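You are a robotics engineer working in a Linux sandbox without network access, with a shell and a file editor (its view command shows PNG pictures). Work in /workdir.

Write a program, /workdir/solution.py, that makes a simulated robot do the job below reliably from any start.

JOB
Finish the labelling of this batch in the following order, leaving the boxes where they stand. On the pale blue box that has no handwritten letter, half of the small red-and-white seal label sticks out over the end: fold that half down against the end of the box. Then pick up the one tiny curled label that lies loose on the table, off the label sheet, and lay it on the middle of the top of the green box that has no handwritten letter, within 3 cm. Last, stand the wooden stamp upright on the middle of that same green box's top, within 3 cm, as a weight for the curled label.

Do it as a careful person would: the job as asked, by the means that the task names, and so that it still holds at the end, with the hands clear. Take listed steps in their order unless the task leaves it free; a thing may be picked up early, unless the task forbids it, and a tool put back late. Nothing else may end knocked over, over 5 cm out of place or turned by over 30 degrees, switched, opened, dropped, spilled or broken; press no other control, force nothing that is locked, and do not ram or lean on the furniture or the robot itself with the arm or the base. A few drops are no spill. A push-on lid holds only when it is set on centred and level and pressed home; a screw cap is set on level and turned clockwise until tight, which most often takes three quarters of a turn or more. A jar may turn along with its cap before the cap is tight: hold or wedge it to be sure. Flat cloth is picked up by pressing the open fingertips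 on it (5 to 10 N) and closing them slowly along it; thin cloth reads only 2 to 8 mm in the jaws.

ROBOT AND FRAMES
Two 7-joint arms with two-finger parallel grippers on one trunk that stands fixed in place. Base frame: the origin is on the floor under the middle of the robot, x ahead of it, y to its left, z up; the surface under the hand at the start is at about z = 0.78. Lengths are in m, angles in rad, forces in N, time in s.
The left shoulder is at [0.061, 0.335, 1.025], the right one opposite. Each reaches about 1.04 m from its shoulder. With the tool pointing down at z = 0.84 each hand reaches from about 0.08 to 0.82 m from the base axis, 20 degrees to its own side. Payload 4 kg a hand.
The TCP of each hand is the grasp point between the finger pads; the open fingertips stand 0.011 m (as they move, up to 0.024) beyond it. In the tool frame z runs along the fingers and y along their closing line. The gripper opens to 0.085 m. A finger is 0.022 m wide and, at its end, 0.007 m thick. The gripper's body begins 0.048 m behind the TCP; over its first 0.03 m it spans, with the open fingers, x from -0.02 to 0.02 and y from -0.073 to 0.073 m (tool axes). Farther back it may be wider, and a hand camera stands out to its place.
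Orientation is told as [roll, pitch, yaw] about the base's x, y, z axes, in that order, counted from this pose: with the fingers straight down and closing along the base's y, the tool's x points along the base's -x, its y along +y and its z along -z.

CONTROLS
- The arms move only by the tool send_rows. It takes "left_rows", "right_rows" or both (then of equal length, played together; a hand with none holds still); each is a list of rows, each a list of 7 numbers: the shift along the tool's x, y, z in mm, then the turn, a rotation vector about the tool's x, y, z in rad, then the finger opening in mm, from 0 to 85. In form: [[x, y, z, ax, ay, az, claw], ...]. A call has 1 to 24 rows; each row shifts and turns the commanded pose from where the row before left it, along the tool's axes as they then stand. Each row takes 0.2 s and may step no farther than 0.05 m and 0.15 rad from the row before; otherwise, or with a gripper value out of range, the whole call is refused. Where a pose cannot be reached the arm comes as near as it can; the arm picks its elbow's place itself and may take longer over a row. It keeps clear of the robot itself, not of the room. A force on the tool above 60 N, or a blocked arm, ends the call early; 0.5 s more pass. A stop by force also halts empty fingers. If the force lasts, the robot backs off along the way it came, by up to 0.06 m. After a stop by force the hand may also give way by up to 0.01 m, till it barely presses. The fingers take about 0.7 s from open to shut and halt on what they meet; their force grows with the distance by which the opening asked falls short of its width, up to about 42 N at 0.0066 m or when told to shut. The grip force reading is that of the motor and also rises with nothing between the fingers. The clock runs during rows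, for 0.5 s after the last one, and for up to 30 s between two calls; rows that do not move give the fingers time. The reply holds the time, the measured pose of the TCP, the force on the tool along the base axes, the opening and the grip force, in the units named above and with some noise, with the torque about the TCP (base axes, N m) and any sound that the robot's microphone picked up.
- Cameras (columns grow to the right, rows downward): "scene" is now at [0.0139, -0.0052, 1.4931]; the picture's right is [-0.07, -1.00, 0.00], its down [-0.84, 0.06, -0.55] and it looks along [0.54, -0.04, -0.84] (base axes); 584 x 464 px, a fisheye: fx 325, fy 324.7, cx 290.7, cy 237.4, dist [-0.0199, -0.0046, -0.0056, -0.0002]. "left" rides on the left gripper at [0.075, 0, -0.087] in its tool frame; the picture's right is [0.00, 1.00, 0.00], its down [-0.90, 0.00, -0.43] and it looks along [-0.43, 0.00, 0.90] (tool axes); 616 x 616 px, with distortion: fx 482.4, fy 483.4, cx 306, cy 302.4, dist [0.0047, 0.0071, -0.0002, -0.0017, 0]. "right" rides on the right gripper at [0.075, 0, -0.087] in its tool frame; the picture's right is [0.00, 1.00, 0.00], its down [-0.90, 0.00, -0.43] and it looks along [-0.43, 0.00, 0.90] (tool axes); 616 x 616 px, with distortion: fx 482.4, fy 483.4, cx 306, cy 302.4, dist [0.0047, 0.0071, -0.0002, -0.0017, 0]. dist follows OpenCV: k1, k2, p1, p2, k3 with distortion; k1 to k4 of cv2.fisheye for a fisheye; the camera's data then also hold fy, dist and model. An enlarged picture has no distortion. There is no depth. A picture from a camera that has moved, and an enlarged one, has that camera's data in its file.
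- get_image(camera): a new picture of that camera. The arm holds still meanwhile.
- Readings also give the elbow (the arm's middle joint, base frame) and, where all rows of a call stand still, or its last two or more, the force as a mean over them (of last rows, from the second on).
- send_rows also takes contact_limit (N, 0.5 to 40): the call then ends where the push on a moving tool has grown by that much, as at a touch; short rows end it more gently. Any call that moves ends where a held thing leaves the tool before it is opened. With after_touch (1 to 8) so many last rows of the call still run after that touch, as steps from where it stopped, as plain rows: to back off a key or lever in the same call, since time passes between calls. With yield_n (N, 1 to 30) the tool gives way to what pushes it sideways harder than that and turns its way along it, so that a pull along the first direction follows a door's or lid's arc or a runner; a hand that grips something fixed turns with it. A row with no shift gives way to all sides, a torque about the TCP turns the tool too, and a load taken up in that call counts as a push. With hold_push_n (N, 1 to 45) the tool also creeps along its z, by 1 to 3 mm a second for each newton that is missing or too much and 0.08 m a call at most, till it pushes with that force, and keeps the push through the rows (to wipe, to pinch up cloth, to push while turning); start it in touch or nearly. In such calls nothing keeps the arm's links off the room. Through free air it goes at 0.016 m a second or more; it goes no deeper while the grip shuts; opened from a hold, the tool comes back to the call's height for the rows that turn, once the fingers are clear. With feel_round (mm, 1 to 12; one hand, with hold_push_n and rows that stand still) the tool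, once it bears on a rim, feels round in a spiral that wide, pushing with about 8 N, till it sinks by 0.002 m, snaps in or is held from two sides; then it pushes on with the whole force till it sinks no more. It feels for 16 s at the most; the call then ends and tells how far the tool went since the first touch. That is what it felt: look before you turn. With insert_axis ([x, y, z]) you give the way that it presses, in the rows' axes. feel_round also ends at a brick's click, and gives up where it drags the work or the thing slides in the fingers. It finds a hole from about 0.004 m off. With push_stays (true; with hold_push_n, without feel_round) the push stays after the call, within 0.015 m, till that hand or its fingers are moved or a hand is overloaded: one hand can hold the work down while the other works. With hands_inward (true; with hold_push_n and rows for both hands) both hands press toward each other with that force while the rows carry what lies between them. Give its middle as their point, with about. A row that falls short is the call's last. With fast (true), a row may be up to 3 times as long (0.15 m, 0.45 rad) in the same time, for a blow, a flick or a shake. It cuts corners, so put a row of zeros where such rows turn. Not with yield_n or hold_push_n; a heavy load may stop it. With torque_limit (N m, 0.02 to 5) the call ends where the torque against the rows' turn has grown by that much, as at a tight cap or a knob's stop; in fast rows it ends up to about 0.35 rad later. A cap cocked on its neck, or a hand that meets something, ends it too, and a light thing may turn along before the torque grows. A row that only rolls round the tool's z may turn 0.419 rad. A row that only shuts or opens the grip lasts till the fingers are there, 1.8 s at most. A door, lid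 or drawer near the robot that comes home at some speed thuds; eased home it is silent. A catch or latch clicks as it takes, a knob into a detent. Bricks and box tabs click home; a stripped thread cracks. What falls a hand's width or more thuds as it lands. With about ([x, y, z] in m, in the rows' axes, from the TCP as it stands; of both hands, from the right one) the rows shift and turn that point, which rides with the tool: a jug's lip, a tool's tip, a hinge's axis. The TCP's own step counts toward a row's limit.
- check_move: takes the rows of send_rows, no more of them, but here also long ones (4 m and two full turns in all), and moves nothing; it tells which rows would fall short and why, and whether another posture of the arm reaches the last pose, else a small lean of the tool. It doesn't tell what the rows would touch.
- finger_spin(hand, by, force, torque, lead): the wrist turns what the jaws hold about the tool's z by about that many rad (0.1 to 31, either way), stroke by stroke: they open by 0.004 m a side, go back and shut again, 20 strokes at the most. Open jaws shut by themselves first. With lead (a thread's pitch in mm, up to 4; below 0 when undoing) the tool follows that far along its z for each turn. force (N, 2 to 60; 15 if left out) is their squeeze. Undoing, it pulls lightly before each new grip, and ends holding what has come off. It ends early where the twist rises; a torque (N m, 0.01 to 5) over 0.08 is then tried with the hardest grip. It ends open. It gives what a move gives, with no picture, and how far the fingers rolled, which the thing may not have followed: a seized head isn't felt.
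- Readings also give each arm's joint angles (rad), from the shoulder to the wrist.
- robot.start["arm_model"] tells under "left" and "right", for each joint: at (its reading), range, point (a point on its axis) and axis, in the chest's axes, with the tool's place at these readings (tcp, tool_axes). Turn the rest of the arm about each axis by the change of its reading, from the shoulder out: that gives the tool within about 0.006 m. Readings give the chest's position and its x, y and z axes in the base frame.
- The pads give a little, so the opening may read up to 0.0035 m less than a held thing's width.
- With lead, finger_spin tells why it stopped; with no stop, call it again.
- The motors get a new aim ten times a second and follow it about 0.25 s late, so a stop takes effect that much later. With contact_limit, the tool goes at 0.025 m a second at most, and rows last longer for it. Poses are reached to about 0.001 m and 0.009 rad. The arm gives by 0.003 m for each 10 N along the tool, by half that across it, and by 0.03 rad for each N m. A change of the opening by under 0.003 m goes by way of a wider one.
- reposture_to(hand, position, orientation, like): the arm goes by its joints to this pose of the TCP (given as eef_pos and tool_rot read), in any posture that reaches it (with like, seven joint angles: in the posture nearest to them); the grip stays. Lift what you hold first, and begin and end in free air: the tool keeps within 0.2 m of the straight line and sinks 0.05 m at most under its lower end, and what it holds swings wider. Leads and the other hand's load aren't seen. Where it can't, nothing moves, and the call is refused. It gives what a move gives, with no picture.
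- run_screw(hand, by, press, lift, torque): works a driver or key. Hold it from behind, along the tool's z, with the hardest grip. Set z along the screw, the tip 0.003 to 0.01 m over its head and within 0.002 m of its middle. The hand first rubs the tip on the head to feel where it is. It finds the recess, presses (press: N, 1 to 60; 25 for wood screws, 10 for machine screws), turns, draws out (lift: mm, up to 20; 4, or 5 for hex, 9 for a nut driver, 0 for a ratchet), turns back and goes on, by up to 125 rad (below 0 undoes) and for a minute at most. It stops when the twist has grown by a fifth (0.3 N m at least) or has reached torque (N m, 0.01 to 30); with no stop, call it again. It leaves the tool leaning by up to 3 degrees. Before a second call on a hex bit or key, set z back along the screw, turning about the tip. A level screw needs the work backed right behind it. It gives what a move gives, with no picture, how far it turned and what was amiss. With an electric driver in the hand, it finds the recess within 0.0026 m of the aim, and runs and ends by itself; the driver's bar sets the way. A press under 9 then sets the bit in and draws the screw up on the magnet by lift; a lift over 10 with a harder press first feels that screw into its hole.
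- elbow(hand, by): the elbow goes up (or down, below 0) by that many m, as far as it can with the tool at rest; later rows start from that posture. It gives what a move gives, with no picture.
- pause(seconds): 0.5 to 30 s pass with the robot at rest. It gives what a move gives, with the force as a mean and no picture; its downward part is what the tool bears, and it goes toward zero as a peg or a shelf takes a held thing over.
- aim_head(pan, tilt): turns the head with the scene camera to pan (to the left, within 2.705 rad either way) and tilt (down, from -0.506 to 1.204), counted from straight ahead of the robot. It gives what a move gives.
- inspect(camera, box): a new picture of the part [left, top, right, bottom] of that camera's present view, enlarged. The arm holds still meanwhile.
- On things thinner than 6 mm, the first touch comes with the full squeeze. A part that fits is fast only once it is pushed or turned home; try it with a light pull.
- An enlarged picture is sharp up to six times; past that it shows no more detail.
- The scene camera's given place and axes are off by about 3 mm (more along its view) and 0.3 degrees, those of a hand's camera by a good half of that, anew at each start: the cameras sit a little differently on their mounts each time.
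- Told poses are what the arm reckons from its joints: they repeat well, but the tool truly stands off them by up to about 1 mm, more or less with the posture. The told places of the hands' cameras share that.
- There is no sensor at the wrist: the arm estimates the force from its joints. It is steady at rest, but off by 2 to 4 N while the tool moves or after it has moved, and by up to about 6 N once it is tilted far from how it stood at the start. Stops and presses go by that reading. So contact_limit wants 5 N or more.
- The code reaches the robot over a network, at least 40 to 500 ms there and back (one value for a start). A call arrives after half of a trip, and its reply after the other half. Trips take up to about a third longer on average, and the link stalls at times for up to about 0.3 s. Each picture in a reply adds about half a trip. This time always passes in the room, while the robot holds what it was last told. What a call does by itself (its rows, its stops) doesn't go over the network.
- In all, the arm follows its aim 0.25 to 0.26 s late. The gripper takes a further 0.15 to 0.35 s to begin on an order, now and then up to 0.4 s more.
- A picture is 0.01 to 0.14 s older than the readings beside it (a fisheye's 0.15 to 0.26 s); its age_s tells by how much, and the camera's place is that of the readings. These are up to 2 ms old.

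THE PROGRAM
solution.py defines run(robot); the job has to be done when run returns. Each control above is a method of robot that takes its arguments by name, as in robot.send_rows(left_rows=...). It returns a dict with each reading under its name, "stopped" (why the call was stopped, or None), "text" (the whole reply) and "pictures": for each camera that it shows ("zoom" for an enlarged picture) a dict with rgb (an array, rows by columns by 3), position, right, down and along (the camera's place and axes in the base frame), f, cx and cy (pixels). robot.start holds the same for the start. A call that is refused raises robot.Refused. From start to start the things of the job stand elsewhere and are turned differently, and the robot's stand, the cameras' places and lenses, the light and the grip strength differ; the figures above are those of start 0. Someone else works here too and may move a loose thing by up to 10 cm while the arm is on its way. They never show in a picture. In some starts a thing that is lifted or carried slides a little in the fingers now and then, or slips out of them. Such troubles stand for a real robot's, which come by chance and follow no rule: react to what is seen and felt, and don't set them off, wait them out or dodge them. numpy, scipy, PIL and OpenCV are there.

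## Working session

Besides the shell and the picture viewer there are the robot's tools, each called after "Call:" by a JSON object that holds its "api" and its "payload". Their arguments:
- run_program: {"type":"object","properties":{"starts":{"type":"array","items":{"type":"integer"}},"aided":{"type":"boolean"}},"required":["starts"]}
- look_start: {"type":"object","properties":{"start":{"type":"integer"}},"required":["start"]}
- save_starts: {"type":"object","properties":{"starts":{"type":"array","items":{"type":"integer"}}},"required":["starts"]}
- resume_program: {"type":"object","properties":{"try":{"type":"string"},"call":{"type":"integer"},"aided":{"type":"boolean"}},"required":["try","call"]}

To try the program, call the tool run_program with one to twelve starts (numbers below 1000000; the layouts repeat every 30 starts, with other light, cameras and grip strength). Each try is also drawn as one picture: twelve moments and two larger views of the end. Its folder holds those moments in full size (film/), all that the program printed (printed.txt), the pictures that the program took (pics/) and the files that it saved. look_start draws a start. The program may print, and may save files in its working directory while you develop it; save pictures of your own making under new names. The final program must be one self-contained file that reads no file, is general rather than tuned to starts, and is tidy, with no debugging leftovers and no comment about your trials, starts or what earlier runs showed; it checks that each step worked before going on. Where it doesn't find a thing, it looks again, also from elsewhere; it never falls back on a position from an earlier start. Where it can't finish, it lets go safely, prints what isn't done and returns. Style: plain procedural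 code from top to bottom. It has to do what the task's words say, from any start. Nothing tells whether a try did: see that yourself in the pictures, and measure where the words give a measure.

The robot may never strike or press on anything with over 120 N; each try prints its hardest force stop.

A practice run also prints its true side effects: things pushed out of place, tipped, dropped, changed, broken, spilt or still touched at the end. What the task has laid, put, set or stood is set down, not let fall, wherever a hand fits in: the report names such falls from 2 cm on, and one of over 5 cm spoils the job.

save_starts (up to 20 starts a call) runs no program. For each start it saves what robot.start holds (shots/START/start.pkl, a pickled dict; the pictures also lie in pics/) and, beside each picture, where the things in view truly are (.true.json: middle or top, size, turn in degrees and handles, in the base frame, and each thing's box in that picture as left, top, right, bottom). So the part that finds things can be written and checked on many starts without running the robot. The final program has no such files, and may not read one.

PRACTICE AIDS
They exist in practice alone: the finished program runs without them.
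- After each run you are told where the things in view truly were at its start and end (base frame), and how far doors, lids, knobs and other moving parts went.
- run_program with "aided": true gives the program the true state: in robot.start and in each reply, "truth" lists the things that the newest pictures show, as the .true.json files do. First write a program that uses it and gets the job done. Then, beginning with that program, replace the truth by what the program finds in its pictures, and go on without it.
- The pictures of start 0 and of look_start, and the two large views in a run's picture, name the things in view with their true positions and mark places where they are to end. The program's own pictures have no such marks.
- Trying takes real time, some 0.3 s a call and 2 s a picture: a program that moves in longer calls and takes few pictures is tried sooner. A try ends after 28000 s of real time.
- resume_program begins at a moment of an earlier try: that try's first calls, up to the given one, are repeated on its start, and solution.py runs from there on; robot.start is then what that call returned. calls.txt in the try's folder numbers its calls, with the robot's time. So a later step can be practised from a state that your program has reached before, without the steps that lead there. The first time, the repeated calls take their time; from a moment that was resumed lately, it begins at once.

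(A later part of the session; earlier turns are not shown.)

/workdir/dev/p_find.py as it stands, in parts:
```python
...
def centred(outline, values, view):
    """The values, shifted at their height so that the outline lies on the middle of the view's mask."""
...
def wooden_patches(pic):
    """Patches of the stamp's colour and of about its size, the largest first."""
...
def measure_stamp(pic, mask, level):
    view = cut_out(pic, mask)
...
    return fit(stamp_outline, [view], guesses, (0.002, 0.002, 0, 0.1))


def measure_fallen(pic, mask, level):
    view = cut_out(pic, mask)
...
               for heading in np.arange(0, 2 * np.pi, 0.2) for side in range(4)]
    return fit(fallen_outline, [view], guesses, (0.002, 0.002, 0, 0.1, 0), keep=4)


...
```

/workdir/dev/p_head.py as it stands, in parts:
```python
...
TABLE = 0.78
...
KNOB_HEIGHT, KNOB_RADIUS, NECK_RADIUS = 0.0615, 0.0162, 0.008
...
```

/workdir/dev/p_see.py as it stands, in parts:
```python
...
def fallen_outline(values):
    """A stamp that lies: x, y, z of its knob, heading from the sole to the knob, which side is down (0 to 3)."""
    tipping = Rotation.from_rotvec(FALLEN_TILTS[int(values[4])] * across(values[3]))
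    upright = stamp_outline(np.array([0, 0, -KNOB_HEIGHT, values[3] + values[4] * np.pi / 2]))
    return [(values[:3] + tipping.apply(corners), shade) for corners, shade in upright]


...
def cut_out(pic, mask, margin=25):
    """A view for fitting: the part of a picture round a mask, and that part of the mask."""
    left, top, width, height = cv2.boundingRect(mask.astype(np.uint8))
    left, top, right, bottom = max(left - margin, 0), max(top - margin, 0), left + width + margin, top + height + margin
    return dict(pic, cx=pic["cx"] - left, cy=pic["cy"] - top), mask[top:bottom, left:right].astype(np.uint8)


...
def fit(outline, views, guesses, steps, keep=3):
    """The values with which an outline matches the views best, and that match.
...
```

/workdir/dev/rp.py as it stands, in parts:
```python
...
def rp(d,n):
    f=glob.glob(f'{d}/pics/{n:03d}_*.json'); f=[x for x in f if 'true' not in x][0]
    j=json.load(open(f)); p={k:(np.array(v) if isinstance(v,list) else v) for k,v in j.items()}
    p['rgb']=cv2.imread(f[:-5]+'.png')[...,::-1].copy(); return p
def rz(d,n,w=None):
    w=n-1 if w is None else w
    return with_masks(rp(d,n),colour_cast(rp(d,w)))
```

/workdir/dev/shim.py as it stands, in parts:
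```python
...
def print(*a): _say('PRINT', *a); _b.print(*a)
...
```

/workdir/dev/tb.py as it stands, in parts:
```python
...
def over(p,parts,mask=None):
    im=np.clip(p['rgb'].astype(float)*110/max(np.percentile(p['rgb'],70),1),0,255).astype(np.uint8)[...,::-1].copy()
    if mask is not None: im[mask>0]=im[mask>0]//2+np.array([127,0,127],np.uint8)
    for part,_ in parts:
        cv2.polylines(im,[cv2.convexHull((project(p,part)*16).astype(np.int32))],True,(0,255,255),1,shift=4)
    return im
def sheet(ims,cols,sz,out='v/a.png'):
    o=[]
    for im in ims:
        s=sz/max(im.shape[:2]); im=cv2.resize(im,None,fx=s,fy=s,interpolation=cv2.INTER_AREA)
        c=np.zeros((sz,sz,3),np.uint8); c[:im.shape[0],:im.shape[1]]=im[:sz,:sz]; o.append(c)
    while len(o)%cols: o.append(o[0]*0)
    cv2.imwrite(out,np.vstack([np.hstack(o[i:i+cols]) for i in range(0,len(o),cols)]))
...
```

```bash
cd /workdir && cat dev/p_find.py
```

```text
# ---------------------------------------------------------------- things in a picture

def middle_of(mask):
    moments = cv2.moments(mask.astype(np.uint8))
    return np.array([moments["m10"], moments["m01"]]) / max(moments["m00"], 1)


def centred(outline, values, view):
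    """The values, shifted at their height so that the outline lies on the middle of the view's mask."""
    pic, mask = view
    wanted = on_level(pic, middle_of(mask), values[2])
    values = np.array([*wanted, *values[3:]])
    for _ in range(2):
        values[:3] += wanted - on_level(pic, middle_of(draw(pic, outline(values), mask.shape)), values[2])
    return values


def measure_seal(pic, mark, levels):
    view = cut_out(pic, mark["mask"])
    line_of_sight = ray(pic, mark["pixel"])
    facing = np.arctan2(line_of_sight[1], line_of_sight[0])
    guesses = [centred(seal_outline, (0, 0, z, facing + turn, slope), view)
               for z in levels for turn in np.arange(-1.2, 1.3, 0.15) for slope in (0, 0.4, 0.8, 1.2, 1.6)]
    return fit(seal_outline, [view], guesses, (0.0006, 0.0006, 0, 0.08, 0.2))


def measure_label(pic, mark, level):
    view = cut_out(pic, mark["mask"])
    guesses = [centred(curled_outline, (0, 0, level, heading, slope), view)
               for heading in np.arange(0, 2 * np.pi, 0.15) for slope in (0.2, 0.7, 1.1, 1.5, 1.9, 2.3)]
    return fit(curled_outline, [view], guesses, (0.0006, 0.0006, 0, 0.08, 0.2), keep=5)


def seal_box_ink(pic, seal):
    """The area of black strokes on the end of the box that bears this seal. Its print is teal."""
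    flat, u, v = flatten(pic, seal[:3], across(seal[3]), -UP, (-0.034, 0.034), (0.006, 0.05))
    return ink_area(flat, 2, 0.45, (np.abs(u) > 0.008) | (v > 0.011))


def measure_green(pic, mask, tops):
    """The pile of green boxes that fits the mask best, given some places where its top may be."""
    view = cut_out(pic, mask)
    guesses = [(*top, heading) for top in tops for heading in np.arange(0, 2 * np.pi, np.pi / 8)]
    return fit(green_outline, [view], guesses, (0.008, 0.008, 0, 0.15), keep=6)[0]


def green_piles(pic):
    """The piles of green boxes in a picture, each taken out of the mask when it has been fitted."""
    mask = np.zeros_like(pic["masks"]["green"])
    for patch, middle, _ in blobs(pic["masks"]["green"], 3, 50):
        if on_work_area(on_level(pic, middle, TABLE)):
            mask |= patch
    piles = []
    while mask.any() and len(piles) < 4:
        pixels = np.argwhere(mask)[:, ::-1]
        tops = [on_level(pic, pixel, TABLE + count * GREEN_BOX[2])
                for pixel in pixels[np.linspace(0, len(pixels) - 1, 60).astype(int)] for count in (1, 2)]
        pile = measure_green(pic, mask, tops)
        drawn = draw(pic, green_outline(pile), mask.shape) > 0
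        if mask[drawn].mean() < 0.6:
            break
        piles.append(pile)
        mask &= ~drawn
    return piles


def green_box_ink(pic, pile):
    """The area of black strokes on the top of a pile, outside the printed band and wattage."""
    half_length, half_width = GREEN_BOX[:2] / 2 - 0.004
    flat, u, v = flatten(pic, pile[:3], ahead(pile[3]), across(pile[3]),
                         (-half_length, half_length), (-half_width, half_width))
    return ink_area(flat, 1, 0.55, (u < GREEN_BAND[0] - 0.003) | ((u > GREEN_BAND[1] + 0.002) & (np.abs(v) > 0.025)))


def wooden_patches(pic):
    """Patches of the stamp's colour and of about its size, the largest first."""
    patches = []
    for mask, middle, size in blobs(pic["masks"]["wood"], int(0.013 * usual_scale(pic, TABLE)) + 1, 40):
        place = on_level(pic, middle, TABLE + 0.04)
        scale = pixels_per_metre(pic, place)
        if on_work_area(place) and 0.03 < size / scale < 0.13 and mask.sum() / scale ** 2 > 0.0007:
            patches.append(mask)
    return patches


def measure_stamp(pic, mask, level):
    view = cut_out(pic, mask)
    guesses = [centred(stamp_outline, (0, 0, level, heading), view) for heading in np.arange(0, 2 * np.pi, 0.2)]
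    return fit(stamp_outline, [view], guesses, (0.002, 0.002, 0, 0.1))


def measure_fallen(pic, mask, level):
    view = cut_out(pic, mask)
    guesses = [centred(fallen_outline, (0, 0, level + KNOB_RADIUS, heading, side), view)
               for heading in np.arange(0, 2 * np.pi, 0.2) for side in range(4)]
    return fit(fallen_outline, [view], guesses, (0.002, 0.002, 0, 0.1, 0), keep=4)


def follow_pile(pic, pile, reach):
    """A pile of green boxes, fitted anew up to that far from where it was last seen."""
    shifts = np.linspace(-reach, reach, 9)
    guesses = [pile + (x, y, 0, 0) for x in shifts for y in shifts]
    return fit(green_outline, [(pic, pic["masks"]["green"].astype(np.uint8))], guesses, (0.005, 0.005, 0, 0.05))[0]


def cover(pic, parts, colour):
    """The share of an outline that has this colour."""
    drawn = draw(pic, parts, pic["rgb"].shape[:2]) > 0
    return np.count_nonzero(pic["masks"][colour] & drawn) / max(np.count_nonzero(drawn), 1)
```

```bash
cd /workdir && cat dev/p_move.py
```

```text
# ---------------------------------------------------------------- reach and room

def orientation(yaw, pitch=0.0, roll=0.0):
    return Rotation.from_euler("xyz", [roll, pitch, yaw]).as_matrix() @ POINTING_DOWN


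def angle_between(rotation, other):
    return Rotation.from_matrix(rotation.T @ other).magnitude()


def nearest_hand(point):
    return "left" if point[1] > -0.04 else "right"


def azimuth(hand, point):
    """The heading from a shoulder to a point."""
    return np.arctan2(point[1] - SHOULDER[hand][1], point[0] - SHOULDER[hand][0])


def wrist_turn(hand, point, yaw):
    """How far a yaw is turned outward from the arm's own heading. The wrist is at ease from 0.3 on."""
    return (SIDE[hand] * (yaw - azimuth(hand, point)) + 0.7) % (2 * np.pi) - 0.7


def turned(hand, point, turn):
    return orientation(azimuth(hand, point) + SIDE[hand] * turn)


def leaned(hand, point, rotation, lean):
    """The rotation with the fingers leaned away from the shoulder."""
    return Rotation.from_rotvec(-lean * across(azimuth(hand, point))).as_matrix() @ rotation


def stretch(hand, place, rotation):
    return np.linalg.norm(place - WRIST * rotation[:, 2] - SHOULDER[hand])


def reaching(hand, point, rotation, offset):
    """The pose that has a point at this offset in the tool frame, leaned no more than the reach needs."""
    for lean in np.arange(0, 0.9, 0.01):
        tilted = leaned(hand, point, rotation, lean)
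        if stretch(hand, point - tilted @ offset, tilted) < REACH:
            return point - tilted @ offset, tilted
    raise Trouble("a place is out of reach")


def raised(hand, place, rotation, height):
    """The place, lifted to at least this height and drawn toward the shoulder till it is within reach."""
    place = np.array([place[0], place[1], max(place[2], height)])
    wrist = place - WRIST * rotation[:, 2] - SHOULDER[hand]
    distance = np.linalg.norm(wrist[:2])
    place[:2] -= wrist[:2] / distance * max(distance - np.sqrt(max(REACH ** 2 - wrist[2] ** 2, 0)), 0)
    return place


def hand_points(place, rotation, claw):
    """Points on the outside of the fingers, the gripper's body and its camera."""
    finger = claw / 2000 + FINGER_THICKNESS
    levels = [(TIPS[2], 0.011, finger), (-0.01, 0.011, finger + 0.01), (-0.048, 0.02, 0.073), (-0.078, 0.04, 0.073)]
    points = [(x * half_x, y * half_y, z) for z, half_x, half_y in levels
              for x in np.linspace(-1, 1, 5) for y in np.linspace(-1, 1, 9)]
    points += [CAMERA_PLACE + (x, y, 0.02) for x in (-0.02, 0.02) for y in (-0.025, 0.025)]
    return place + np.array(points) @ rotation.T


def clearance(points, piles):
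    """The least distance from points to piles of boxes, each given as (top's middle, heading, size)."""
    distances = [1.0]
    for top, heading, size in piles:
        offset = (points - top) @ np.array([ahead(heading), across(heading), UP]).T
        offset[:, :2] = np.abs(offset[:, :2]) - size[:2] / 2
        distances.append(np.linalg.norm(np.maximum(offset, 0), axis=1).min())
    return min(distances)


# ---------------------------------------------------------------- moves

def measured_pose(reading, hand):
    roll, pitch, yaw = reading[hand + "_tool_rot"]
    return np.array(reading[hand + "_eef_pos"]), orientation(yaw, pitch, roll)


def straight_rows(start, rotation, place, end_rotation, claw, step):
    turn = Rotation.from_matrix(rotation.T @ end_rotation).as_rotvec()
    count = int(max(np.linalg.norm(place - start) / step, np.linalg.norm(turn) / 0.12)) + 1
    rows = []
    for _ in range(count):
        rows.append([*map(float, rotation.T @ (place - start) * 1000 / count), *map(float, turn / count), claw])
        rotation = rotation @ Rotation.from_rotvec(turn / count).as_matrix()
    return rows


def note_pose(hand, reading, place, rotation, tolerance):
    """Keep the commanded pose, unless the arm stands off it. Returns whether the arm got there."""
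    here, here_rotation = measured_pose(reading, hand)
    error, angle = np.linalg.norm(here - place), angle_between(here_rotation, rotation)
    hands[hand].update(place=here if error > tolerance else place, rotation=here_rotation if angle > 0.02 else rotation)
    return error < 0.012 and angle < 0.08


def move(robot, hand, place, rotation=None, claw=None, step=0.04, settle=0, touch=None, exact=True):
    """Go straight to a pose. With touch (N), stop at a contact. Returns the last reading."""
    state = hands[hand]
    start = state["place"]
    rotation = state["rotation"] if rotation is None else rotation
    state["claw"] = claw = state["claw"] if claw is None else claw
    rows = straight_rows(start, state["rotation"], place, rotation, claw, step) + [[0] * 6 + [claw]] * settle
    options = {"contact_limit": touch} if touch else {}
    for first in range(0, len(rows), 24):
        reading = robot.send_rows(**{hand + "_rows": rows[first:first + 24]}, **options)
        if reading["stopped"]:
            break
    touched = touch and reading["stopped"] and "as much as was asked" in reading["stopped"]
    if touched:
        way = (place - start) / np.linalg.norm(place - start)
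        place = start + way * ((measured_pose(reading, hand)[0] - start) @ way)
    arrived = note_pose(hand, reading, place, rotation, 0.002 if settle else 0.005)
    if reading["stopped"] and not touched:
        raise Trouble(reading["stopped"])
    if exact and not arrived:
        raise Trouble("the arm fell short of a pose")
    return reading


def shift(robot, hand, by, **options):
    return move(robot, hand, hands[hand]["place"] + by, **options)


def set_claw(robot, hand, claw):
    return shift(robot, hand, 0, claw=claw, settle=2)


def swing(robot, hand, place, rotation):
    """Go to a pose by the joints, into a posture with the elbow up and no joint near its end."""
    roll, pitch, yaw = Rotation.from_matrix(rotation @ POINTING_DOWN).as_euler("xyz")
    posture = [-SIDE[hand] * azimuth(hand, place) - 0.3, 0.6, -0.5, 1.3, 0.3, 1.2,
               np.pi - 0.4 - wrist_turn(hand, place, yaw)]
    try:
        reading = robot.reposture_to(hand=hand, position=place.tolist(), orientation=[roll, pitch, yaw],
                                     like=np.clip(posture, -2.8, 2.8).tolist())
    except robot.Refused:
        return
    note_pose(hand, reading, place, rotation, 0.005)


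def travel(robot, hand, place, rotation, claw=85, far=False):
    """Bring an empty hand to a pose by a way that leads over everything on the table."""
    here, here_rotation = hands[hand]["place"], hands[hand]["rotation"]
    far = far or np.linalg.norm((place - here)[:2]) > 0.2 or angle_between(rotation, here_rotation) > 1.0
    height = SWING_HEIGHT if far else CLEAR_HEIGHT
    if here[2] < height - 0.002:
        move(robot, hand, raised(hand, here, here_rotation, height), exact=False)
        if hands[hand]["place"][2] < CLEAR_HEIGHT - 0.02:
            raise Trouble("the arm could not rise")
    if far:
        swing(robot, hand, raised(hand, place, rotation, height), rotation)
    if place[2] < CLEAR_HEIGHT - 0.002:
        move(robot, hand, raised(hand, place, rotation, CLEAR_HEIGHT), rotation, claw)
    move(robot, hand, place, rotation, claw, settle=1)


def park(robot, keep=None):
    """Take the hands, except the one to keep, out of the work area and out of the head's view."""
    for hand, side in SIDE.items():
        place = np.array([0.48, side * 0.56, 1.05])
        if hand != keep and np.linalg.norm(hands[hand]["place"] - place) > 0.02:
            travel(robot, hand, place, turned(hand, place, 0.4), far=True)


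def let_go(robot):
    """Set down whatever is held, back off upward, and take the hands away."""
    try:
        for hand, state in hands.items():
            width = robot.pause(seconds=0.5)[hand + "_grip_width"] if state["holding"] else 0
            state["holding"] = False
            if width > EMPTY_GRIP:
                shift(robot, hand, (TABLE + 0.015 - state["place"][2]) * UP, step=0.004, touch=6, exact=False)
                set_claw(robot, hand, min(1000 * width + 24, 85))
            if state["place"][2] < CLEAR_HEIGHT:
                shift(robot, hand, -0.06 * state["rotation"][:, 2], step=0.02, exact=False)
        park(robot)
    except (Trouble, robot.Refused) as trouble:
        print(f"Trouble while letting go: {trouble}.")


# ---------------------------------------------------------------- looking

def picture(robot, camera):
    pic = robot.get_image(camera=camera)["pictures"][camera]
    return dict(with_masks(pic, colour_cast(pic)), camera=camera)


def enlarged(robot, pic, point, half):
    """A new picture of the part round a point, which is twice half pixels wide in pic."""
    u, v = np.clip(project(pic, point), half, np.array(pic["rgb"].shape[1::-1]) - half).astype(int).tolist()
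    reply = robot.inspect(camera=pic["camera"], box=[u - half, v - half, u + half, v + half])
    return with_masks(reply["pictures"]["zoom"], pic["cast"])


def look_at(robot, hand, point, distance, rotation=None):
    """A picture by a hand's camera, from at least that far."""
    rotation = turned(hand, point, 0.35) if rotation is None else rotation
    place, rotation = reaching(hand, point, rotation, CAMERA_PLACE + distance * CAMERA_ALONG)
    back = -rotation @ CAMERA_ALONG
    park(robot, keep=hand)
    travel(robot, hand, place + back * max(CLEAR_HEIGHT - place[2], 0) / back[2], rotation)
    return picture(robot, hand)


def search(robot, what, find, *known):
    """Run a finder on the head camera's picture and, failing that, on the hand cameras' from elsewhere."""
    park(robot)
    found = find(robot, picture(robot, "scene"), *known)
    for x, y in ((0.7, 0.15), (0.45, 0.15), (0.7, -0.2), (0.45, -0.2)):
        if found is None:
            spot = np.array([x, y, TABLE])
            found = find(robot, look_at(robot, nearest_hand(spot), spot, 0.42), *known)
    if found is None:
        raise Trouble(f"{what} was not found")
    return found


def marks_in_view(robot, pic, level):
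    """The label-sized red marks that a camera sees. The head's picture is enlarged piece by piece."""
    pieces = [pic]
    if pic["camera"] == "scene":
        pieces = [enlarged(robot, pic, np.array([x, y, TABLE]), 70) for x in (0.8, 0.48) for y in (-0.3, 0, 0.3)]
    marks = [mark for piece in pieces for mark in red_marks(piece, "pink", level)]
    distinct = []
    for mark in sorted(marks, key=lambda mark: -mark["area"]):
        if all(np.linalg.norm(mark["place"] - other["place"]) > 0.012 for other in distinct):
            distinct.append(mark)
    return distinct


def mark_near(pic, point, within):
    """The largest red mark that lies near a point, if there is one."""
    marks = red_marks(pic, "red", point[2])
    return next((mark for mark in marks if np.linalg.norm(mark["place"] - point) < within), None)
```

```bash
cd /workdir && cat dev/p_job.py
```

```text
# ---------------------------------------------------------------- step 1: the seal

def examine_seal(robot, seal):
    """Measure a seal from close by, and from one side so that the slope of its free half shows."""
    hand = nearest_hand(seal)
    for turn in (0.55, -0.45):
        wide = look_at(robot, hand, seal[:3], 0.19, orientation(seal[3] + SIDE[hand] * turn, -0.45))
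        pic = enlarged(robot, wide, seal[:3], 60)
        mark = mark_near(pic, seal[:3], 0.015)
        measured, quality = measure_seal(pic, mark, [seal[2]]) if mark else (None, 0)
        if quality > 0.75:
            return measured
    raise Trouble("the seal was not seen well")


def unlettered_seals(robot, wide, piles):
    """The seals on pale blue boxes without a letter in a hand's picture. All blue piles are noted."""
    seals = []
    for mark in [mark for mark in red_marks(wide, "pink", BLUE_TOPS[-1]) if mark["pale"] > 0.7][:3]:
        pic = enlarged(robot, wide, mark["place"], 100)
        near = mark_near(pic, mark["place"], 0.01)
        seal, quality = measure_seal(pic, near, BLUE_TOPS) if near else (None, 0)
        if quality > 0.65:
            piles.append((seal[:3] + BLUE_BOX[0] / 2 * ahead(seal[3]), seal[3], BLUE_BOX))
            if seal_box_ink(pic, seal) < LEAST_INK:
                seals.append(seal)
    return seals


def find_seal(robot, wide, piles):
    """The seal that sticks up on a pale blue box without a letter."""
    for mark in [mark for mark in marks_in_view(robot, wide, BLUE_TOPS[-1]) if mark["pale"] > 0.8][:3]:
        hand, point = nearest_hand(mark["place"]), mark["place"]
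        pic = look_at(robot, hand, point, 0.28, leaned(hand, point, turned(hand, point, 0.35), 0.3))
        for seal in unlettered_seals(robot, pic, piles):
            seal = examine_seal(robot, seal)
            if seal[4] > FOLDED:
                return seal
    return None


def fold_seal(robot, job):
    """Sweep the free half over the box's edge with the shut fingertips, and press it down."""
    if "seal" in job:
        job["seal"] = examine_seal(robot, job.pop("seal"))
    else:
        job["seal"] = search(robot, "the loose seal", find_seal, job["piles"])
    seal = job["seal"]
    hand = nearest_hand(seal)
    inward, rotation = ahead(seal[3]), orientation(seal[3], -0.45)
    start = seal[:3] + LABEL_HALF / 2 * UP - rotation @ (TIPS + (FINGER_WIDTH / 2, 0, 0))
    travel(robot, hand, start - 0.025 * inward + 0.03 * UP, rotation, claw=0)
    move(robot, hand, start - 0.018 * inward, step=0.015, settle=1)
    move(robot, hand, start + LABEL_HALF / 2 * inward, step=0.005, touch=6)
    shift(robot, hand, -0.012 * UP, step=0.001, touch=5)
    robot.pause(seconds=1.0)
    shift(robot, hand, 0.04 * UP, step=0.02)

    if examine_seal(robot, seal)[4] > FOLDED:
        raise Trouble("the seal still stands up")


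# ---------------------------------------------------------------- step 2: the curled label

def find_green_box(robot, wide, piles):
    """The green box without a letter. The other green piles are noted."""
    found = None
    for pile in green_piles(wide):
        pic = enlarged(robot, wide, pile[:3], 55) if wide["camera"] == "scene" else wide
        pile = follow_pile(pic, pile, 0.015)
        if found is None and cover(pic, green_outline(pile), "green") > 0.8 and green_box_ink(pic, pile) < LEAST_INK:
            found = pile
        else:
            piles.append((pile[:3], pile[3], GREEN_BOX))
    return found


def examine_box(robot, job):
    """Measure the green box anew from above."""
    if "box" not in job:
        job["box"] = search(robot, "the green box without a letter", find_green_box, job["piles"])
    box = job.pop("box")
    pic = look_at(robot, nearest_hand(box), box[:3], 0.26)
    box = follow_pile(pic, box, 0.1)
    if cover(pic, green_outline(box), "green") < 0.7:
        raise Trouble("the green box was not seen well")
    job["box"] = box


def all_piles(job):
    return job["piles"] + [(job["box"][:3], job["box"][3], GREEN_BOX)]


def on_box(job, point):
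    return clearance(point[None, :3], all_piles(job)[-1:]) < 0.001


def off_middle(job, point):
    return np.linalg.norm(point[:2] - job["box"][:2])


def in_sight(job, pic, point, margin):
    """Whether the line from a camera to a point passes all boxes, with that much to spare."""
    return clearance(np.linspace(point, pic["position"], 200), all_piles(job)) > margin


def carrying_height(job, start, body):
    """The lowest height at which a load passes the boxes on its way. The body's points count from its foot."""
    for height in job["box"][2] + np.array([0.015, 0.05, 0.1]):
        way = np.linspace([*start[:2], height], [*job["box"][:2], height], 30)
        if clearance((way[:, None] + body).reshape(-1, 3), job["piles"]) > 0.012:
            break
    return height


def lies_loose(mark, pic, job):
    """Whether a mark lies alone on the bare table: neither on the sheet nor on a box."""
    return mark["table"] > 0.4 and mark["pink"] < 0.1 and mark["pale"] < 0.3 and in_sight(job, pic, mark["place"], 0)


def examine_label(robot, point, job):
    """The curled label, on the green box or on the table round a point, from the first side that shows it well."""
    hand = nearest_hand(point)
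    for turn in (0.35, 1.2, 2.2):
        wide = look_at(robot, hand, point, 0.26, turned(hand, point, turn))
        marks = [mark for mark in red_marks(wide, "pink", job["box"][2]) if on_box(job, mark["place"])]
        marks += [mark for mark in red_marks(wide, "pink", TABLE) if lies_loose(mark, wide, job)]
        for mark in sorted(marks, key=lambda mark: -mark["area"])[:3]:
            pic = enlarged(robot, wide, mark["place"], 55)
            near = mark_near(pic, mark["place"], 0.012)
            label, quality = measure_label(pic, near, mark["place"][2]) if near else (None, 0)
            if quality > 0.78:
                return label
    return None


def find_label(robot, wide, job):
    for mark in marks_in_view(robot, wide, TABLE):
        label = examine_label(robot, mark["place"], job) if lies_loose(mark, wide, job) else None
        if label is not None:
            return label
    return None


def plan_pinch(hand, label, job):
    """The spot and rotation for a pinch: across the label's fold, as nearly as the boxes leave room.

    Where the fingers would stand too far askew, a sweep along their closing line is given as well.
    """
    fold, square = label[:3], label[3] + np.pi / 2
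    piles = job["piles"] if on_box(job, fold) else all_piles(job)
    options = [(abs(skew) + 3 * skew ** 2 + 25 * abs(aside) + 6000 * aside ** 2, skew, aside)
               for skew in np.linspace(-1.56, 1.56, 53) for aside in np.linspace(-0.012, 0.012, 13)]
    for _, skew, aside in sorted(options):
        upright = turned(hand, fold, (wrist_turn(hand, fold, square + skew) - 0.1) % np.pi + 0.1)
        spot = fold + aside * upright[:, 0]
        points = hand_points(*reaching(hand, spot, upright, TIPS), PINCH_CLAW)
        homeward = upright[:, 1] * (-1 if upright[0, 1] > 0 else 1)
        for length in (0.0,) if abs(skew) < 0.62 else (0.035, -0.035):
            if min(clearance(points + way * homeward, piles) for way in (0, length / 2, length)) > 0.0025:
                return spot, upright, length * homeward
    raise Trouble("there is no room for the fingers round the label")


def straddle_label(robot, hand, label, spot, upright, job):
    """Lower the open fingers round the label. Returns how high their tips are over the ground."""
    travel(robot, hand, *reaching(hand, spot + 0.08 * UP, upright, TIPS), claw=PINCH_CLAW)
    pic = enlarged(robot, picture(robot, hand), spot, 70)
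    if in_sight(job, pic, label[:3] + 0.004 * UP, 0.003) and not mark_near(pic, label[:3], 0.01):
        raise Trouble("the label is no longer where it was")

    place, rotation = reaching(hand, spot + 0.012 * UP, upright, TIPS)
    move(robot, hand, place, rotation, step=0.005, settle=1, touch=8)
    shift(robot, hand, -0.018 * UP, step=0.002, touch=5)
    shift(robot, hand, 0.001 * UP, settle=1)
    height = (hands[hand]["place"] + rotation @ TIPS - spot)[2]
    if height > 0.007:
        raise Trouble("the fingers met something before the table")
    return height


def release_label(robot, hand, goal, upright):
    """Let the label go. While it clings to a finger, pin its flat half with the other one and open again."""
    hands[hand]["holding"] = False
    set_claw(robot, hand, 6)
    shift(robot, hand, 0.002 * UP, claw=24, settle=2)
    for push in (0.001, 0.002, 0.003):
        move(robot, hand, *reaching(hand, goal + 0.06 * UP, upright, TIPS), step=0.015, settle=1)
        if mark_near(enlarged(robot, picture(robot, hand), goal, 120), goal, 0.022):
            return
        move(robot, hand, *reaching(hand, goal + 0.012 * UP, upright, TIPS), claw=4, step=0.015, settle=2)
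        shift(robot, hand, -0.018 * UP, step=0.002, touch=5)
        shift(robot, hand, -push * UP, settle=1)
        set_claw(robot, hand, 16)
        shift(robot, hand, 0.012 * UP, claw=24, step=0.003)


def carry_label(robot, label, job):
    """Pinch the label's raised half, and lay it down on the middle of the box."""
    hand = nearest_hand(label)
    spot, upright, sweep = plan_pinch(hand, label, job)
    height = straddle_label(robot, hand, label, spot, upright, job)
    if sweep.any():
        shift(robot, hand, 0.001 * UP, settle=1)
        shift(robot, hand, sweep, step=0.003, touch=8)
        shift(robot, hand, -0.15 * sweep + 0.002 * UP, settle=1)
        raise Trouble("the label lay askew, and had to be pushed round first")
    if set_claw(robot, hand, 0)[hand + "_grip_width"] < EMPTY_GRIP:
        set_claw(robot, hand, 12)
        raise Trouble("the fingers missed the label")
    hands[hand]["holding"] = True

    goal = job["box"][:3] + upright[:, 0] * (upright[:, 0] @ (spot - label[:3]))
    level = carrying_height(job, spot, hand_points(-upright @ TIPS, upright, 0))
    move(robot, hand, *reaching(hand, np.array([*spot[:2], level]), upright, TIPS), step=0.01)
    move(robot, hand, *reaching(hand, np.array([*goal[:2], level]), upright, TIPS), step=0.02)
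    move(robot, hand, *reaching(hand, goal + (height + 0.002) * UP, upright, TIPS), step=0.004, settle=1, touch=5)
    release_label(robot, hand, goal, upright)


def lay_label(robot, job):
    """Pinch up the curled label and lay it on the middle of the green box."""
    examine_box(robot, job)
    label = examine_label(robot, job["box"][:3], job)
    if label is None:
        label = search(robot, "the curled label", find_label, job)
    if off_middle(job, label) > NEAR_MIDDLE:
        carry_label(robot, label, job)
        examine_box(robot, job)
        label = examine_label(robot, job["box"][:3], job)
    if label is None or off_middle(job, label) > NEAR_MIDDLE:
        raise Trouble("the label does not lie on the middle of the box")
    job["label"] = label - [*job["box"][:3], 0, 0]


# ---------------------------------------------------------------- step 3: the stamp

def stamp_in(pic, job):
    """The upright stamp in a picture, on the table or on the green box."""
    for mask in wooden_patches(pic):
        stamp, quality = measure_stamp(pic, mask, job["box"][2])
        if not on_box(job, stamp):
            stamp, quality = measure_stamp(pic, mask, TABLE)
        if quality > 0.78:
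            return stamp
    return None


def find_stamp(robot, wide, job):
    for mask in wooden_patches(wide)[:3]:
        point = on_level(wide, middle_of(mask), TABLE + 0.04)
        stamp = stamp_in(look_at(robot, nearest_hand(point), point, 0.3), job)
        if stamp is not None:
            return stamp
    return None


def plan_grip(stamp, job):
    """The hand, and its rotations at the stamp and at the box, with the least lean and room to spare."""
    knob, goal = stamp[:3] + KNOB_HEIGHT * UP, job["box"][:3] + KNOB_HEIGHT * UP
    plans = []
    for hand in SIDE:
        for turn in (0.3, 0.0, 0.7, 1.1, 1.5, 1.9):
            for lean in np.arange(0, 0.75, 0.03):
                rotations = [leaned(hand, point, turned(hand, point, turn), lean) for point in (knob, goal)]
                poses = list(zip((knob, goal), rotations))
                stretches = [stretch(hand, point + 0.04 * UP, rotation) for point, rotation in poses]
                if max(stretches) < REACH and min(stretches) > 0.25:
                    room = min(clearance(hand_points(*pose, 60), all_piles(job)) for pose in poses)
                    cost = lean + 0.3 * abs(turn - 0.3) + 0.3 * (hand != nearest_hand(knob)) + 80 * max(0.02 - room, 0)
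                    plans.append((cost, hand, *rotations))
    if not plans:
        raise Trouble("the stamp is out of reach")
    return min(plans, key=lambda plan: plan[0])[1:]


def grip_place(foot, rotation):
    return foot + KNOB_HEIGHT * UP - 0.005 * rotation[:, 2]


def grip_stamp(robot, hand, stamp, rotation, job):
    """Grip the stamp by its knob, looking again as the hand comes down. Returns where it stood."""
    travel(robot, hand, grip_place(stamp[:3], rotation) - 0.075 * rotation[:, 2], rotation, claw=60)
    for gap in (0.04, 0.0):
        seen = stamp_in(picture(robot, hand), job)
        if seen is None or np.linalg.norm(seen[:3] - stamp[:3]) > 0.015:
            raise Trouble("the stamp is no longer where it was")
        move(robot, hand, grip_place(seen[:3], rotation) - gap * rotation[:, 2], step=0.005, settle=1, touch=8)
    if cover(picture(robot, hand), stamp_outline(seen)[1:], "wood") < 0.7:
        raise Trouble("the stamp's knob is not between the fingers")
    width = set_claw(robot, hand, 0)[hand + "_grip_width"]
    hands[hand]["holding"] = True
    if abs(width - 2 * KNOB_RADIUS) > 0.006:
        raise Trouble("the fingers missed the stamp's knob")
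    return seen


def press_stamp(robot, hand):
    """Lower the stamp till it bears on something. Returns the height of the hand."""
    shift(robot, hand, -0.022 * UP, step=0.002, touch=6)
    return hands[hand]["place"][2]


def set_stamp_on_label(robot, hand, goal, outward):
    """Come down aslant on the label, which smooths it open and makes its flat half stick.

    A half that leans over props the stamp up instead. Then the sole's edge wipes it open.
    """
    move(robot, hand, goal + 0.015 * UP - 0.012 * outward, step=0.004, touch=8)
    move(robot, hand, goal + 0.002 * UP, step=0.003, touch=8)
    level = goal[2]
    for _ in range(2):
        if press_stamp(robot, hand) < level + 0.002:
            return
        shift(robot, hand, 0.008 * UP, settle=1)
        shift(robot, hand, -0.042 * outward, step=0.01, settle=1)
        level = press_stamp(robot, hand)
        shift(robot, hand, 0.004 * UP, settle=1)
        move(robot, hand, goal + (level + 0.004 - goal[2]) * UP, step=0.003, touch=8)
    press_stamp(robot, hand)


def stand_stamp(robot, job):
    """Carry the stamp by its knob and stand it on the label."""
    stamp = search(robot, "the upright stamp", find_stamp, job)
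    if off_middle(job, stamp) < 0.022:
        return
    hand, at_stamp, at_box = plan_grip(stamp, job)
    park(robot, keep=hand)
    stamp = grip_stamp(robot, hand, stamp, at_stamp, job)
    body = np.vstack([corners for corners, _ in stamp_outline(stamp)]) - stamp[:3]
    shift(robot, hand, (carrying_height(job, stamp, body) - stamp[2]) * UP, step=0.015)

    outward = ahead(job["label"][3])
    on_label = job["label"][:3] + 0.002 * outward
    over = grip_place(job["box"][:3] + on_label - 0.012 * outward, at_box)
    move(robot, hand, np.array([over[0], over[1], hands[hand]["place"][2]]), at_box, step=0.02, settle=1)
    job["box"] = follow_pile(picture(robot, hand), job["box"], 0.1)
    set_stamp_on_label(robot, hand, grip_place(job["box"][:3] + on_label, at_box), outward)
    hands[hand]["holding"] = False
    set_claw(robot, hand, 60)
    shift(robot, hand, -0.09 * at_box[:, 2], step=0.02, settle=1)

    pic = picture(robot, hand)
    job["box"] = follow_pile(pic, job["box"], 0.02)
    stamp = stamp_in(pic, job)
    if stamp is None or off_middle(job, stamp) > 0.022:
        raise Trouble("the stamp does not stand on the middle of the box")


# ---------------------------------------------------------------- the job

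def attempt(robot, step, job):
    """Try a step till it has worked, a few times at most."""
    for _ in range(ATTEMPTS):
        try:
            step(robot, job)
            return True
        except (Trouble, robot.Refused) as trouble:
            print(f"Trouble in {step.__name__}: {trouble}.")
            let_go(robot)
    return False


def run(robot):
    for hand in SIDE:
        place, rotation = measured_pose(robot.start, hand)
        hands[hand] = {"place": place, "rotation": rotation, "claw": 85, "holding": False}
    robot.aim_head(pan=0.0, tilt=0.85)

    job = {"piles": []}
    steps = [("folding the seal", fold_seal), ("laying the label on the green box", lay_label),
             ("standing the stamp on it", stand_stamp)]
    while steps and attempt(robot, steps[0][1], job):
        steps.pop(0)
    let_go(robot)
    print("Not done: " + ", ".join(name for name, _ in steps) + "." if steps else "The job is done.")
```

```bash
cd /workdir && cat dev/rp.py dev/tb.py dev/tip.py dev/t_hang.py dev/sdrop.py dev/shim.py dev/last.sh; ls runs | tail -20; ls runs/022_start20405/pics | tail -40 | tr '\n' ' '
```

```text
exec(open('dev/tb.py').read())
import json
def rp(d,n):
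    f=glob.glob(f'{d}/pics/{n:03d}_*.json'); f=[x for x in f if 'true' not in x][0]
    j=json.load(open(f)); p={k:(np.array(v) if isinstance(v,list) else v) for k,v in j.items()}
    p['rgb']=cv2.imread(f[:-5]+'.png')[...,::-1].copy(); return p
def rz(d,n,w=None):
    w=n-1 if w is None else w
    return with_masks(rp(d,n),colour_cast(rp(d,w)))
import sys,time; sys.path.insert(0,'dev')
import os
exec(''.join(open('dev/'+f).read() for f in ('p_head.py','p_see.py','p_find.py') if os.path.exists('dev/'+f)))
from data import *
np.set_printoptions(suppress=True,linewidth=200,precision=3)
def get(d,tag):
    wide={'tile':'scene'}.get(tag,tag.rstrip('z'))
    ps=load(d,tag); ws=load(d,wide)
    if not ps: return []
    c=colour_cast(ws[-1])
    return [dict(with_masks(p,c),cast=c) for p in ps]
def over(p,parts,mask=None):
    im=np.clip(p['rgb'].astype(float)*110/max(np.percentile(p['rgb'],70),1),0,255).astype(np.uint8)[...,::-1].copy()
    if mask is not None: im[mask>0]=im[mask>0]//2+np.array([127,0,127],np.uint8)
    for part,_ in parts:
        cv2.polylines(im,[cv2.convexHull((project(p,part)*16).astype(np.int32))],True,(0,255,255),1,shift=4)
    return im
def sheet(ims,cols,sz,out='v/a.png'):
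    o=[]
    for im in ims:
        s=sz/max(im.shape[:2]); im=cv2.resize(im,None,fx=s,fy=s,interpolation=cv2.INTER_AREA)
        c=np.zeros((sz,sz,3),np.uint8); c[:im.shape[0],:im.shape[1]]=im[:sz,:sz]; o.append(c)
    while len(o)%cols: o.append(o[0]*0)
    cv2.imwrite(out,np.vstack([np.hstack(o[i:i+cols]) for i in range(0,len(o),cols)]))
G,L,ST='face of the half-sealed charger box','curled stray label','rubber stamp'

def tip_over(robot, job, heading, yaw=0.0):
    stamp = search(robot, "the upright stamp", find_stamp, job)
    hand, at_stamp, at_box = plan_grip(stamp, job)
    park(robot, keep=hand)
    stamp = grip_stamp(robot, hand, stamp, at_stamp, job)
    shift(robot, hand, 0.012 * UP)
    r = Rotation.from_rotvec(yaw * UP).as_matrix() @ hands[hand]['rotation']
    move(robot, hand, hands[hand]['place'], r)
    r = Rotation.from_rotvec(0.7 * across(heading)).as_matrix() @ r
    move(robot, hand, hands[hand]['place'] - 0.002 * UP, r, exact=False)
    set_claw(robot, hand, 70); hands[hand]['holding'] = False
    let_go(robot)

def _run(robot):
    for hand in SIDE:
        place, rotation = measured_pose(robot.start, hand)
        hands[hand] = {"place": place, "rotation": rotation, "claw": 85, "holding": False}
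    robot.aim_head(pan=0.0, tilt=0.85)
    job = {"piles": []}
    examine_box(robot, job)
    tip_over(robot, job, np.pi)
    wide = picture(robot, 'scene')
    point = on_level(wide, middle_of(wooden_patches(wide)[0]), TABLE + .02); hand = nearest_hand(point)
    pic = look_at(robot, hand, point, 0.3)
    v, q = measure_fallen(pic, wooden_patches(pic)[0], TABLE); print(v, q)
    r = turned(hand, v, (wrist_turn(hand, v, v[3]) - 0.1) % np.pi + 0.1)
    travel(robot, hand, v[:3] + .08 * UP, r, claw=60)
    move(robot, hand, v[:3] + .011 * UP, step=.005, touch=6, settle=1)
    for claw in (0, 40, 31.5, 40, 30.5, 40, 29.5):
        g = set_claw(robot, hand, claw); print(claw, g[hand + '_grip_width'], g[hand + '_grip_force'])
        if 0 < claw < 35:
            try:
                g = shift(robot, hand, .06 * UP, step=.005, settle=3); print('lifted', g[hand + '_grip_width'], g[hand + '_grip_force'])
                enlarged(robot, picture(robot, 'scene'), v[:3] + .04 * UP, 50)
                shift(robot, hand, -.06 * UP, step=.005, touch=5, settle=1)
            except Trouble as t: print(t); return

# ---- dev: stamp drops
def _run(robot):
    for hand in SIDE:
        place, rotation = measured_pose(robot.start, hand)
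        hands[hand] = {"place": place, "rotation": rotation, "claw": 85, "holding": False}
    rng = np.random.default_rng(int(robot.start['pictures']['scene']['rgb'].sum()))
    robot.aim_head(pan=0.0, tilt=0.85)
    job = {"piles": []}
    examine_box(robot, job)
    home = None
    for i in range(4):
        try:
            stamp = search(robot, "the upright stamp", find_stamp, job)
            hand, at_stamp, at_box = plan_grip(stamp, job)
            park(robot, keep=hand)
            stamp = grip_stamp(robot, hand, stamp, at_stamp, job)
            shift(robot, hand, (job['box'][2] + .015 - stamp[2]) * UP, step=0.015)
            if home is None: home = stamp[:3].copy()
            way = (job['box'][:3] - home) * [1, 1, 0]; u = way / np.linalg.norm(way)
            st = hands[hand]
            if i >= 1:
                n = 1 + i
                move(robot, hand, np.array([*grip_place(home, st['rotation'])[:2], st['place'][2]]), step=0.02)
                rows = [[*map(float, st['rotation'].T @ u * 15), 0, 0, 0, c] for c in [0] * (n - 2) + [60] * 4]
                robot.send_rows(**{hand + '_rows': rows}); st['place'] = st['place'] + 0.015 * len(rows) * u; st['claw'] = 60
            else:
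                set_claw(robot, hand, 60)
            st['holding'] = False
            print('DROP', i); let_go(robot)
        except (Trouble, robot.Refused) as t:
            print('T', t); let_go(robot)
            if 'not found' in str(t): break
    let_go(robot)


# ---- dev shim
import sys as _sys
_log = open('log.txt', 'w')
def _say(*a): _log.write(' '.join(str(x) for x in a) + '\n'); _log.flush()
np.set_printoptions(suppress=True, precision=4, linewidth=200)
def _wrap(name):
    f = globals()[name]
    def g(*a, **k):
        r = f(*a, **k)
        _say('   =', name, r if not name.startswith('plan_') else (r[0], Rotation.from_matrix(r[1] @ POINTING_DOWN).as_euler('xyz')))
        return r
    globals()[name] = g
for _n in ('measure_seal', 'measure_label', 'measure_stamp', 'follow_pile', 'green_box_ink', 'seal_box_ink', 'cover', 'plan_grip', 'carrying_height', 'plan_pinch'): _wrap(_n)
class _Spy:
    def __init__(s, robot): s.r = robot; s.start = robot.start; s.Refused = robot.Refused; s.n = 0
    def __getattr__(s, name):
        f = getattr(s.r, name)
        def g(**k):
            s.n += 1
            fr = _sys._getframe(1); chain = []
            while fr and fr.f_code.co_name != 'attempt' and len(chain) < 5: chain.append(fr.f_code.co_name); fr = fr.f_back
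            try: r = f(**k)
            except s.Refused as e:
                _say(s.n, name, 'REFUSED', e); raise
            h = k.get('hand') or ('left' if 'left_rows' in k else 'right' if 'right_rows' in k else None)
            if h: _say(s.n, r.get('time_s'), '<'.join(chain[:3]), h[0], r[h + '_eef_pos'], r[h + '_tool_rot'], 'F', r[h + '_wrist_force'], 'w', r[h + '_grip_width'], 'J', np.round(r[h + '_joint angles'], 1).tolist(), r['stopped'] or '', *[l for l in r['text'].split('\n') if not l.startswith(('time_s', 'left_', 'right_', 'chest', 'head', 'left joints', 'right joints')) and not r['stopped']])
            else: _say(s.n, r.get('time_s'), name, '<'.join(chain[:3]), k)
            return r
        return g
_run = run
import builtins as _b
def print(*a): _say('PRINT', *a); _b.print(*a)
def run(robot): _run(_Spy(robot))
cd /workdir; d=$(ls -d runs/* | tail -1); grep " [lr] \[\|PRINT" $d/log.txt | cut -c1-${2:-125}; python3 dev/mont.py v/a.png 4 ${3:-300} $(ls $d/pics/*zoom.png | tail -${1:-8})
022_start1
022_start11242
022_start20001
022_start20102
022_start20203
022_start20304
022_start20405
022_start20506
022_start20607
022_start20708
022_start20809
022_start4088
023_start20405
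024_start20405
025_start20405
026_start20405
027_start20405
028_start20405
029_start20405
030_start5
283_right.json 283_right.png 289_left.json 289_left.png 293_scene.json 293_scene.png 296_left.json 296_left.png 298_left.json 298_left.png 300_left.json 300_left.png 304_left.json 304_left.png 308_left.json 308_left.png 314_right.json 314_right.png 317_right.json 317_right.png 323_left.json 323_left.png 327_scene.json 327_scene.png 330_left.json 330_left.png 332_left.json 332_left.png 334_left.json 334_left.png 338_left.json 338_left.png 341_left.json 341_left.png 348_right.json 348_right.png 351_right.json 351_right.png 356_left.json 356_left.png 
```

```bash
cd /workdir && cat > /tmp/a.py <<'E'
exec(open('dev/rp.py').read())
ims=[]
for d,ns in (('runs/022_start20405',(111,119,121)),('runs/021_start5',(107,110,112))):
  for n in ns:
    p=rz(d,n,n)
    ms=wooden_patches(p)
    if not ms: print(d,n,'none'); continue
    v,q=measure_fallen(p,ms[0],TABLE); u,qu=measure_stamp(p,ms[0],TABLE)
    print(d,n,v,round(q,2),round(qu,2))
    im=over(p,fallen_outline(v),ms[0]); raw=over(p,[])
    x,y,w,h=cv2.boundingRect(ms[0].astype(np.uint8)); c=(x+w//2,y+h//2); s=max(w,h)
    sl=(slice(max(c[1]-s,0),c[1]+s),slice(max(c[0]-s,0),c[0]+s))
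    ims+= [raw[sl],im[sl]]
sheet(ims,4,330)
E
python3 /tmp/a.py
```

```text
runs/022_start20405 111 [0.858 0.019 0.796 0.311 2.   ] 0.54 0.54
runs/022_start20405 119 [ 0.851 -0.006  0.796  5.997  0.   ] 0.57 0.55
runs/022_start20405 121 [0.854 0.002 0.796 5.981 2.   ] 0.53 0.5
runs/021_start5 107 [ 0.462 -0.316  0.796  3.452  1.   ] 0.91 0.66
runs/021_start5 110 [ 0.464 -0.316  0.796  3.489  1.   ] 0.94 0.77
runs/021_start5 112 [ 0.464 -0.316  0.796  3.481  1.   ] 0.94 0.8
```

View /workdir/v/a.png

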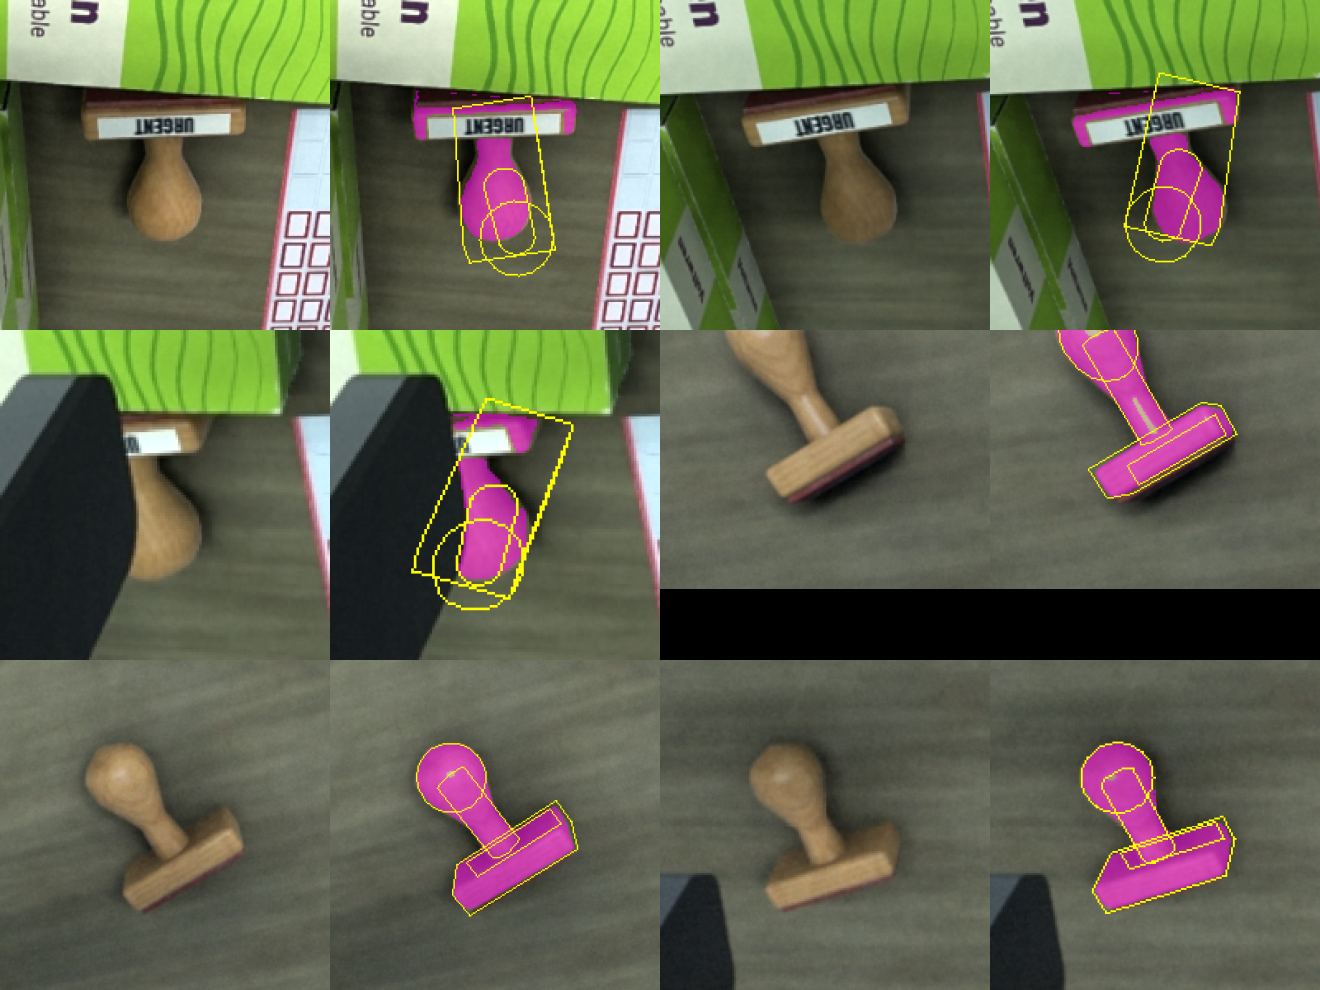

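```bash
cd /workdir && cat > /tmp/a.py <<'E'
exec(open('dev/rp.py').read())
ims=[]
for d,ns in (('runs/022_start20405',(111,119)),):
  for n in ns:
    p=rz(d,n,n)
    ms=wooden_patches(p)
    view=cut_out(p,ms[0])
    for side in (1,3):
        g=[centred(fallen_outline,(0,0,TABLE+KNOB_RADIUS,h,side),view) for h in np.arange(0,6.3,.1)]
        v,q=fit(fallen_outline,[view],g,(0.002,0.002,0,0.1,0),keep=4)
        print(d,n,v,round(q,2))
        im=over(p,fallen_outline(v),ms[0])
        x,y,w,h=cv2.boundingRect(ms[0].astype(np.uint8)); c=(x+w//2,y+h//2); s=max(w,h)
        sl=(slice(max(c[1]-s,0),c[1]+s),slice(max(c[0]-s,0),c[0]+s))
        ims+= [im[sl]]
    print(p['position'],p['along'])
sheet(ims,4,330)
E
python3 /tmp/a.py
```

```text
runs/022_start20405 111 [ 0.794 -0.025  0.796  4.091  1.   ] 0.49
runs/022_start20405 111 [ 0.8   -0.     0.796  3.284  3.   ] 0.5
[ 0.621 -0.039  1.052] [ 0.539  0.12  -0.834]
runs/022_start20405 119 [0.789 0.012 0.796 2.78  1.   ] 0.49
runs/022_start20405 119 [ 0.802 -0.006  0.796  3.594  3.   ] 0.52
[0.634 0.04  1.053] [ 0.623 -0.103 -0.775]
```

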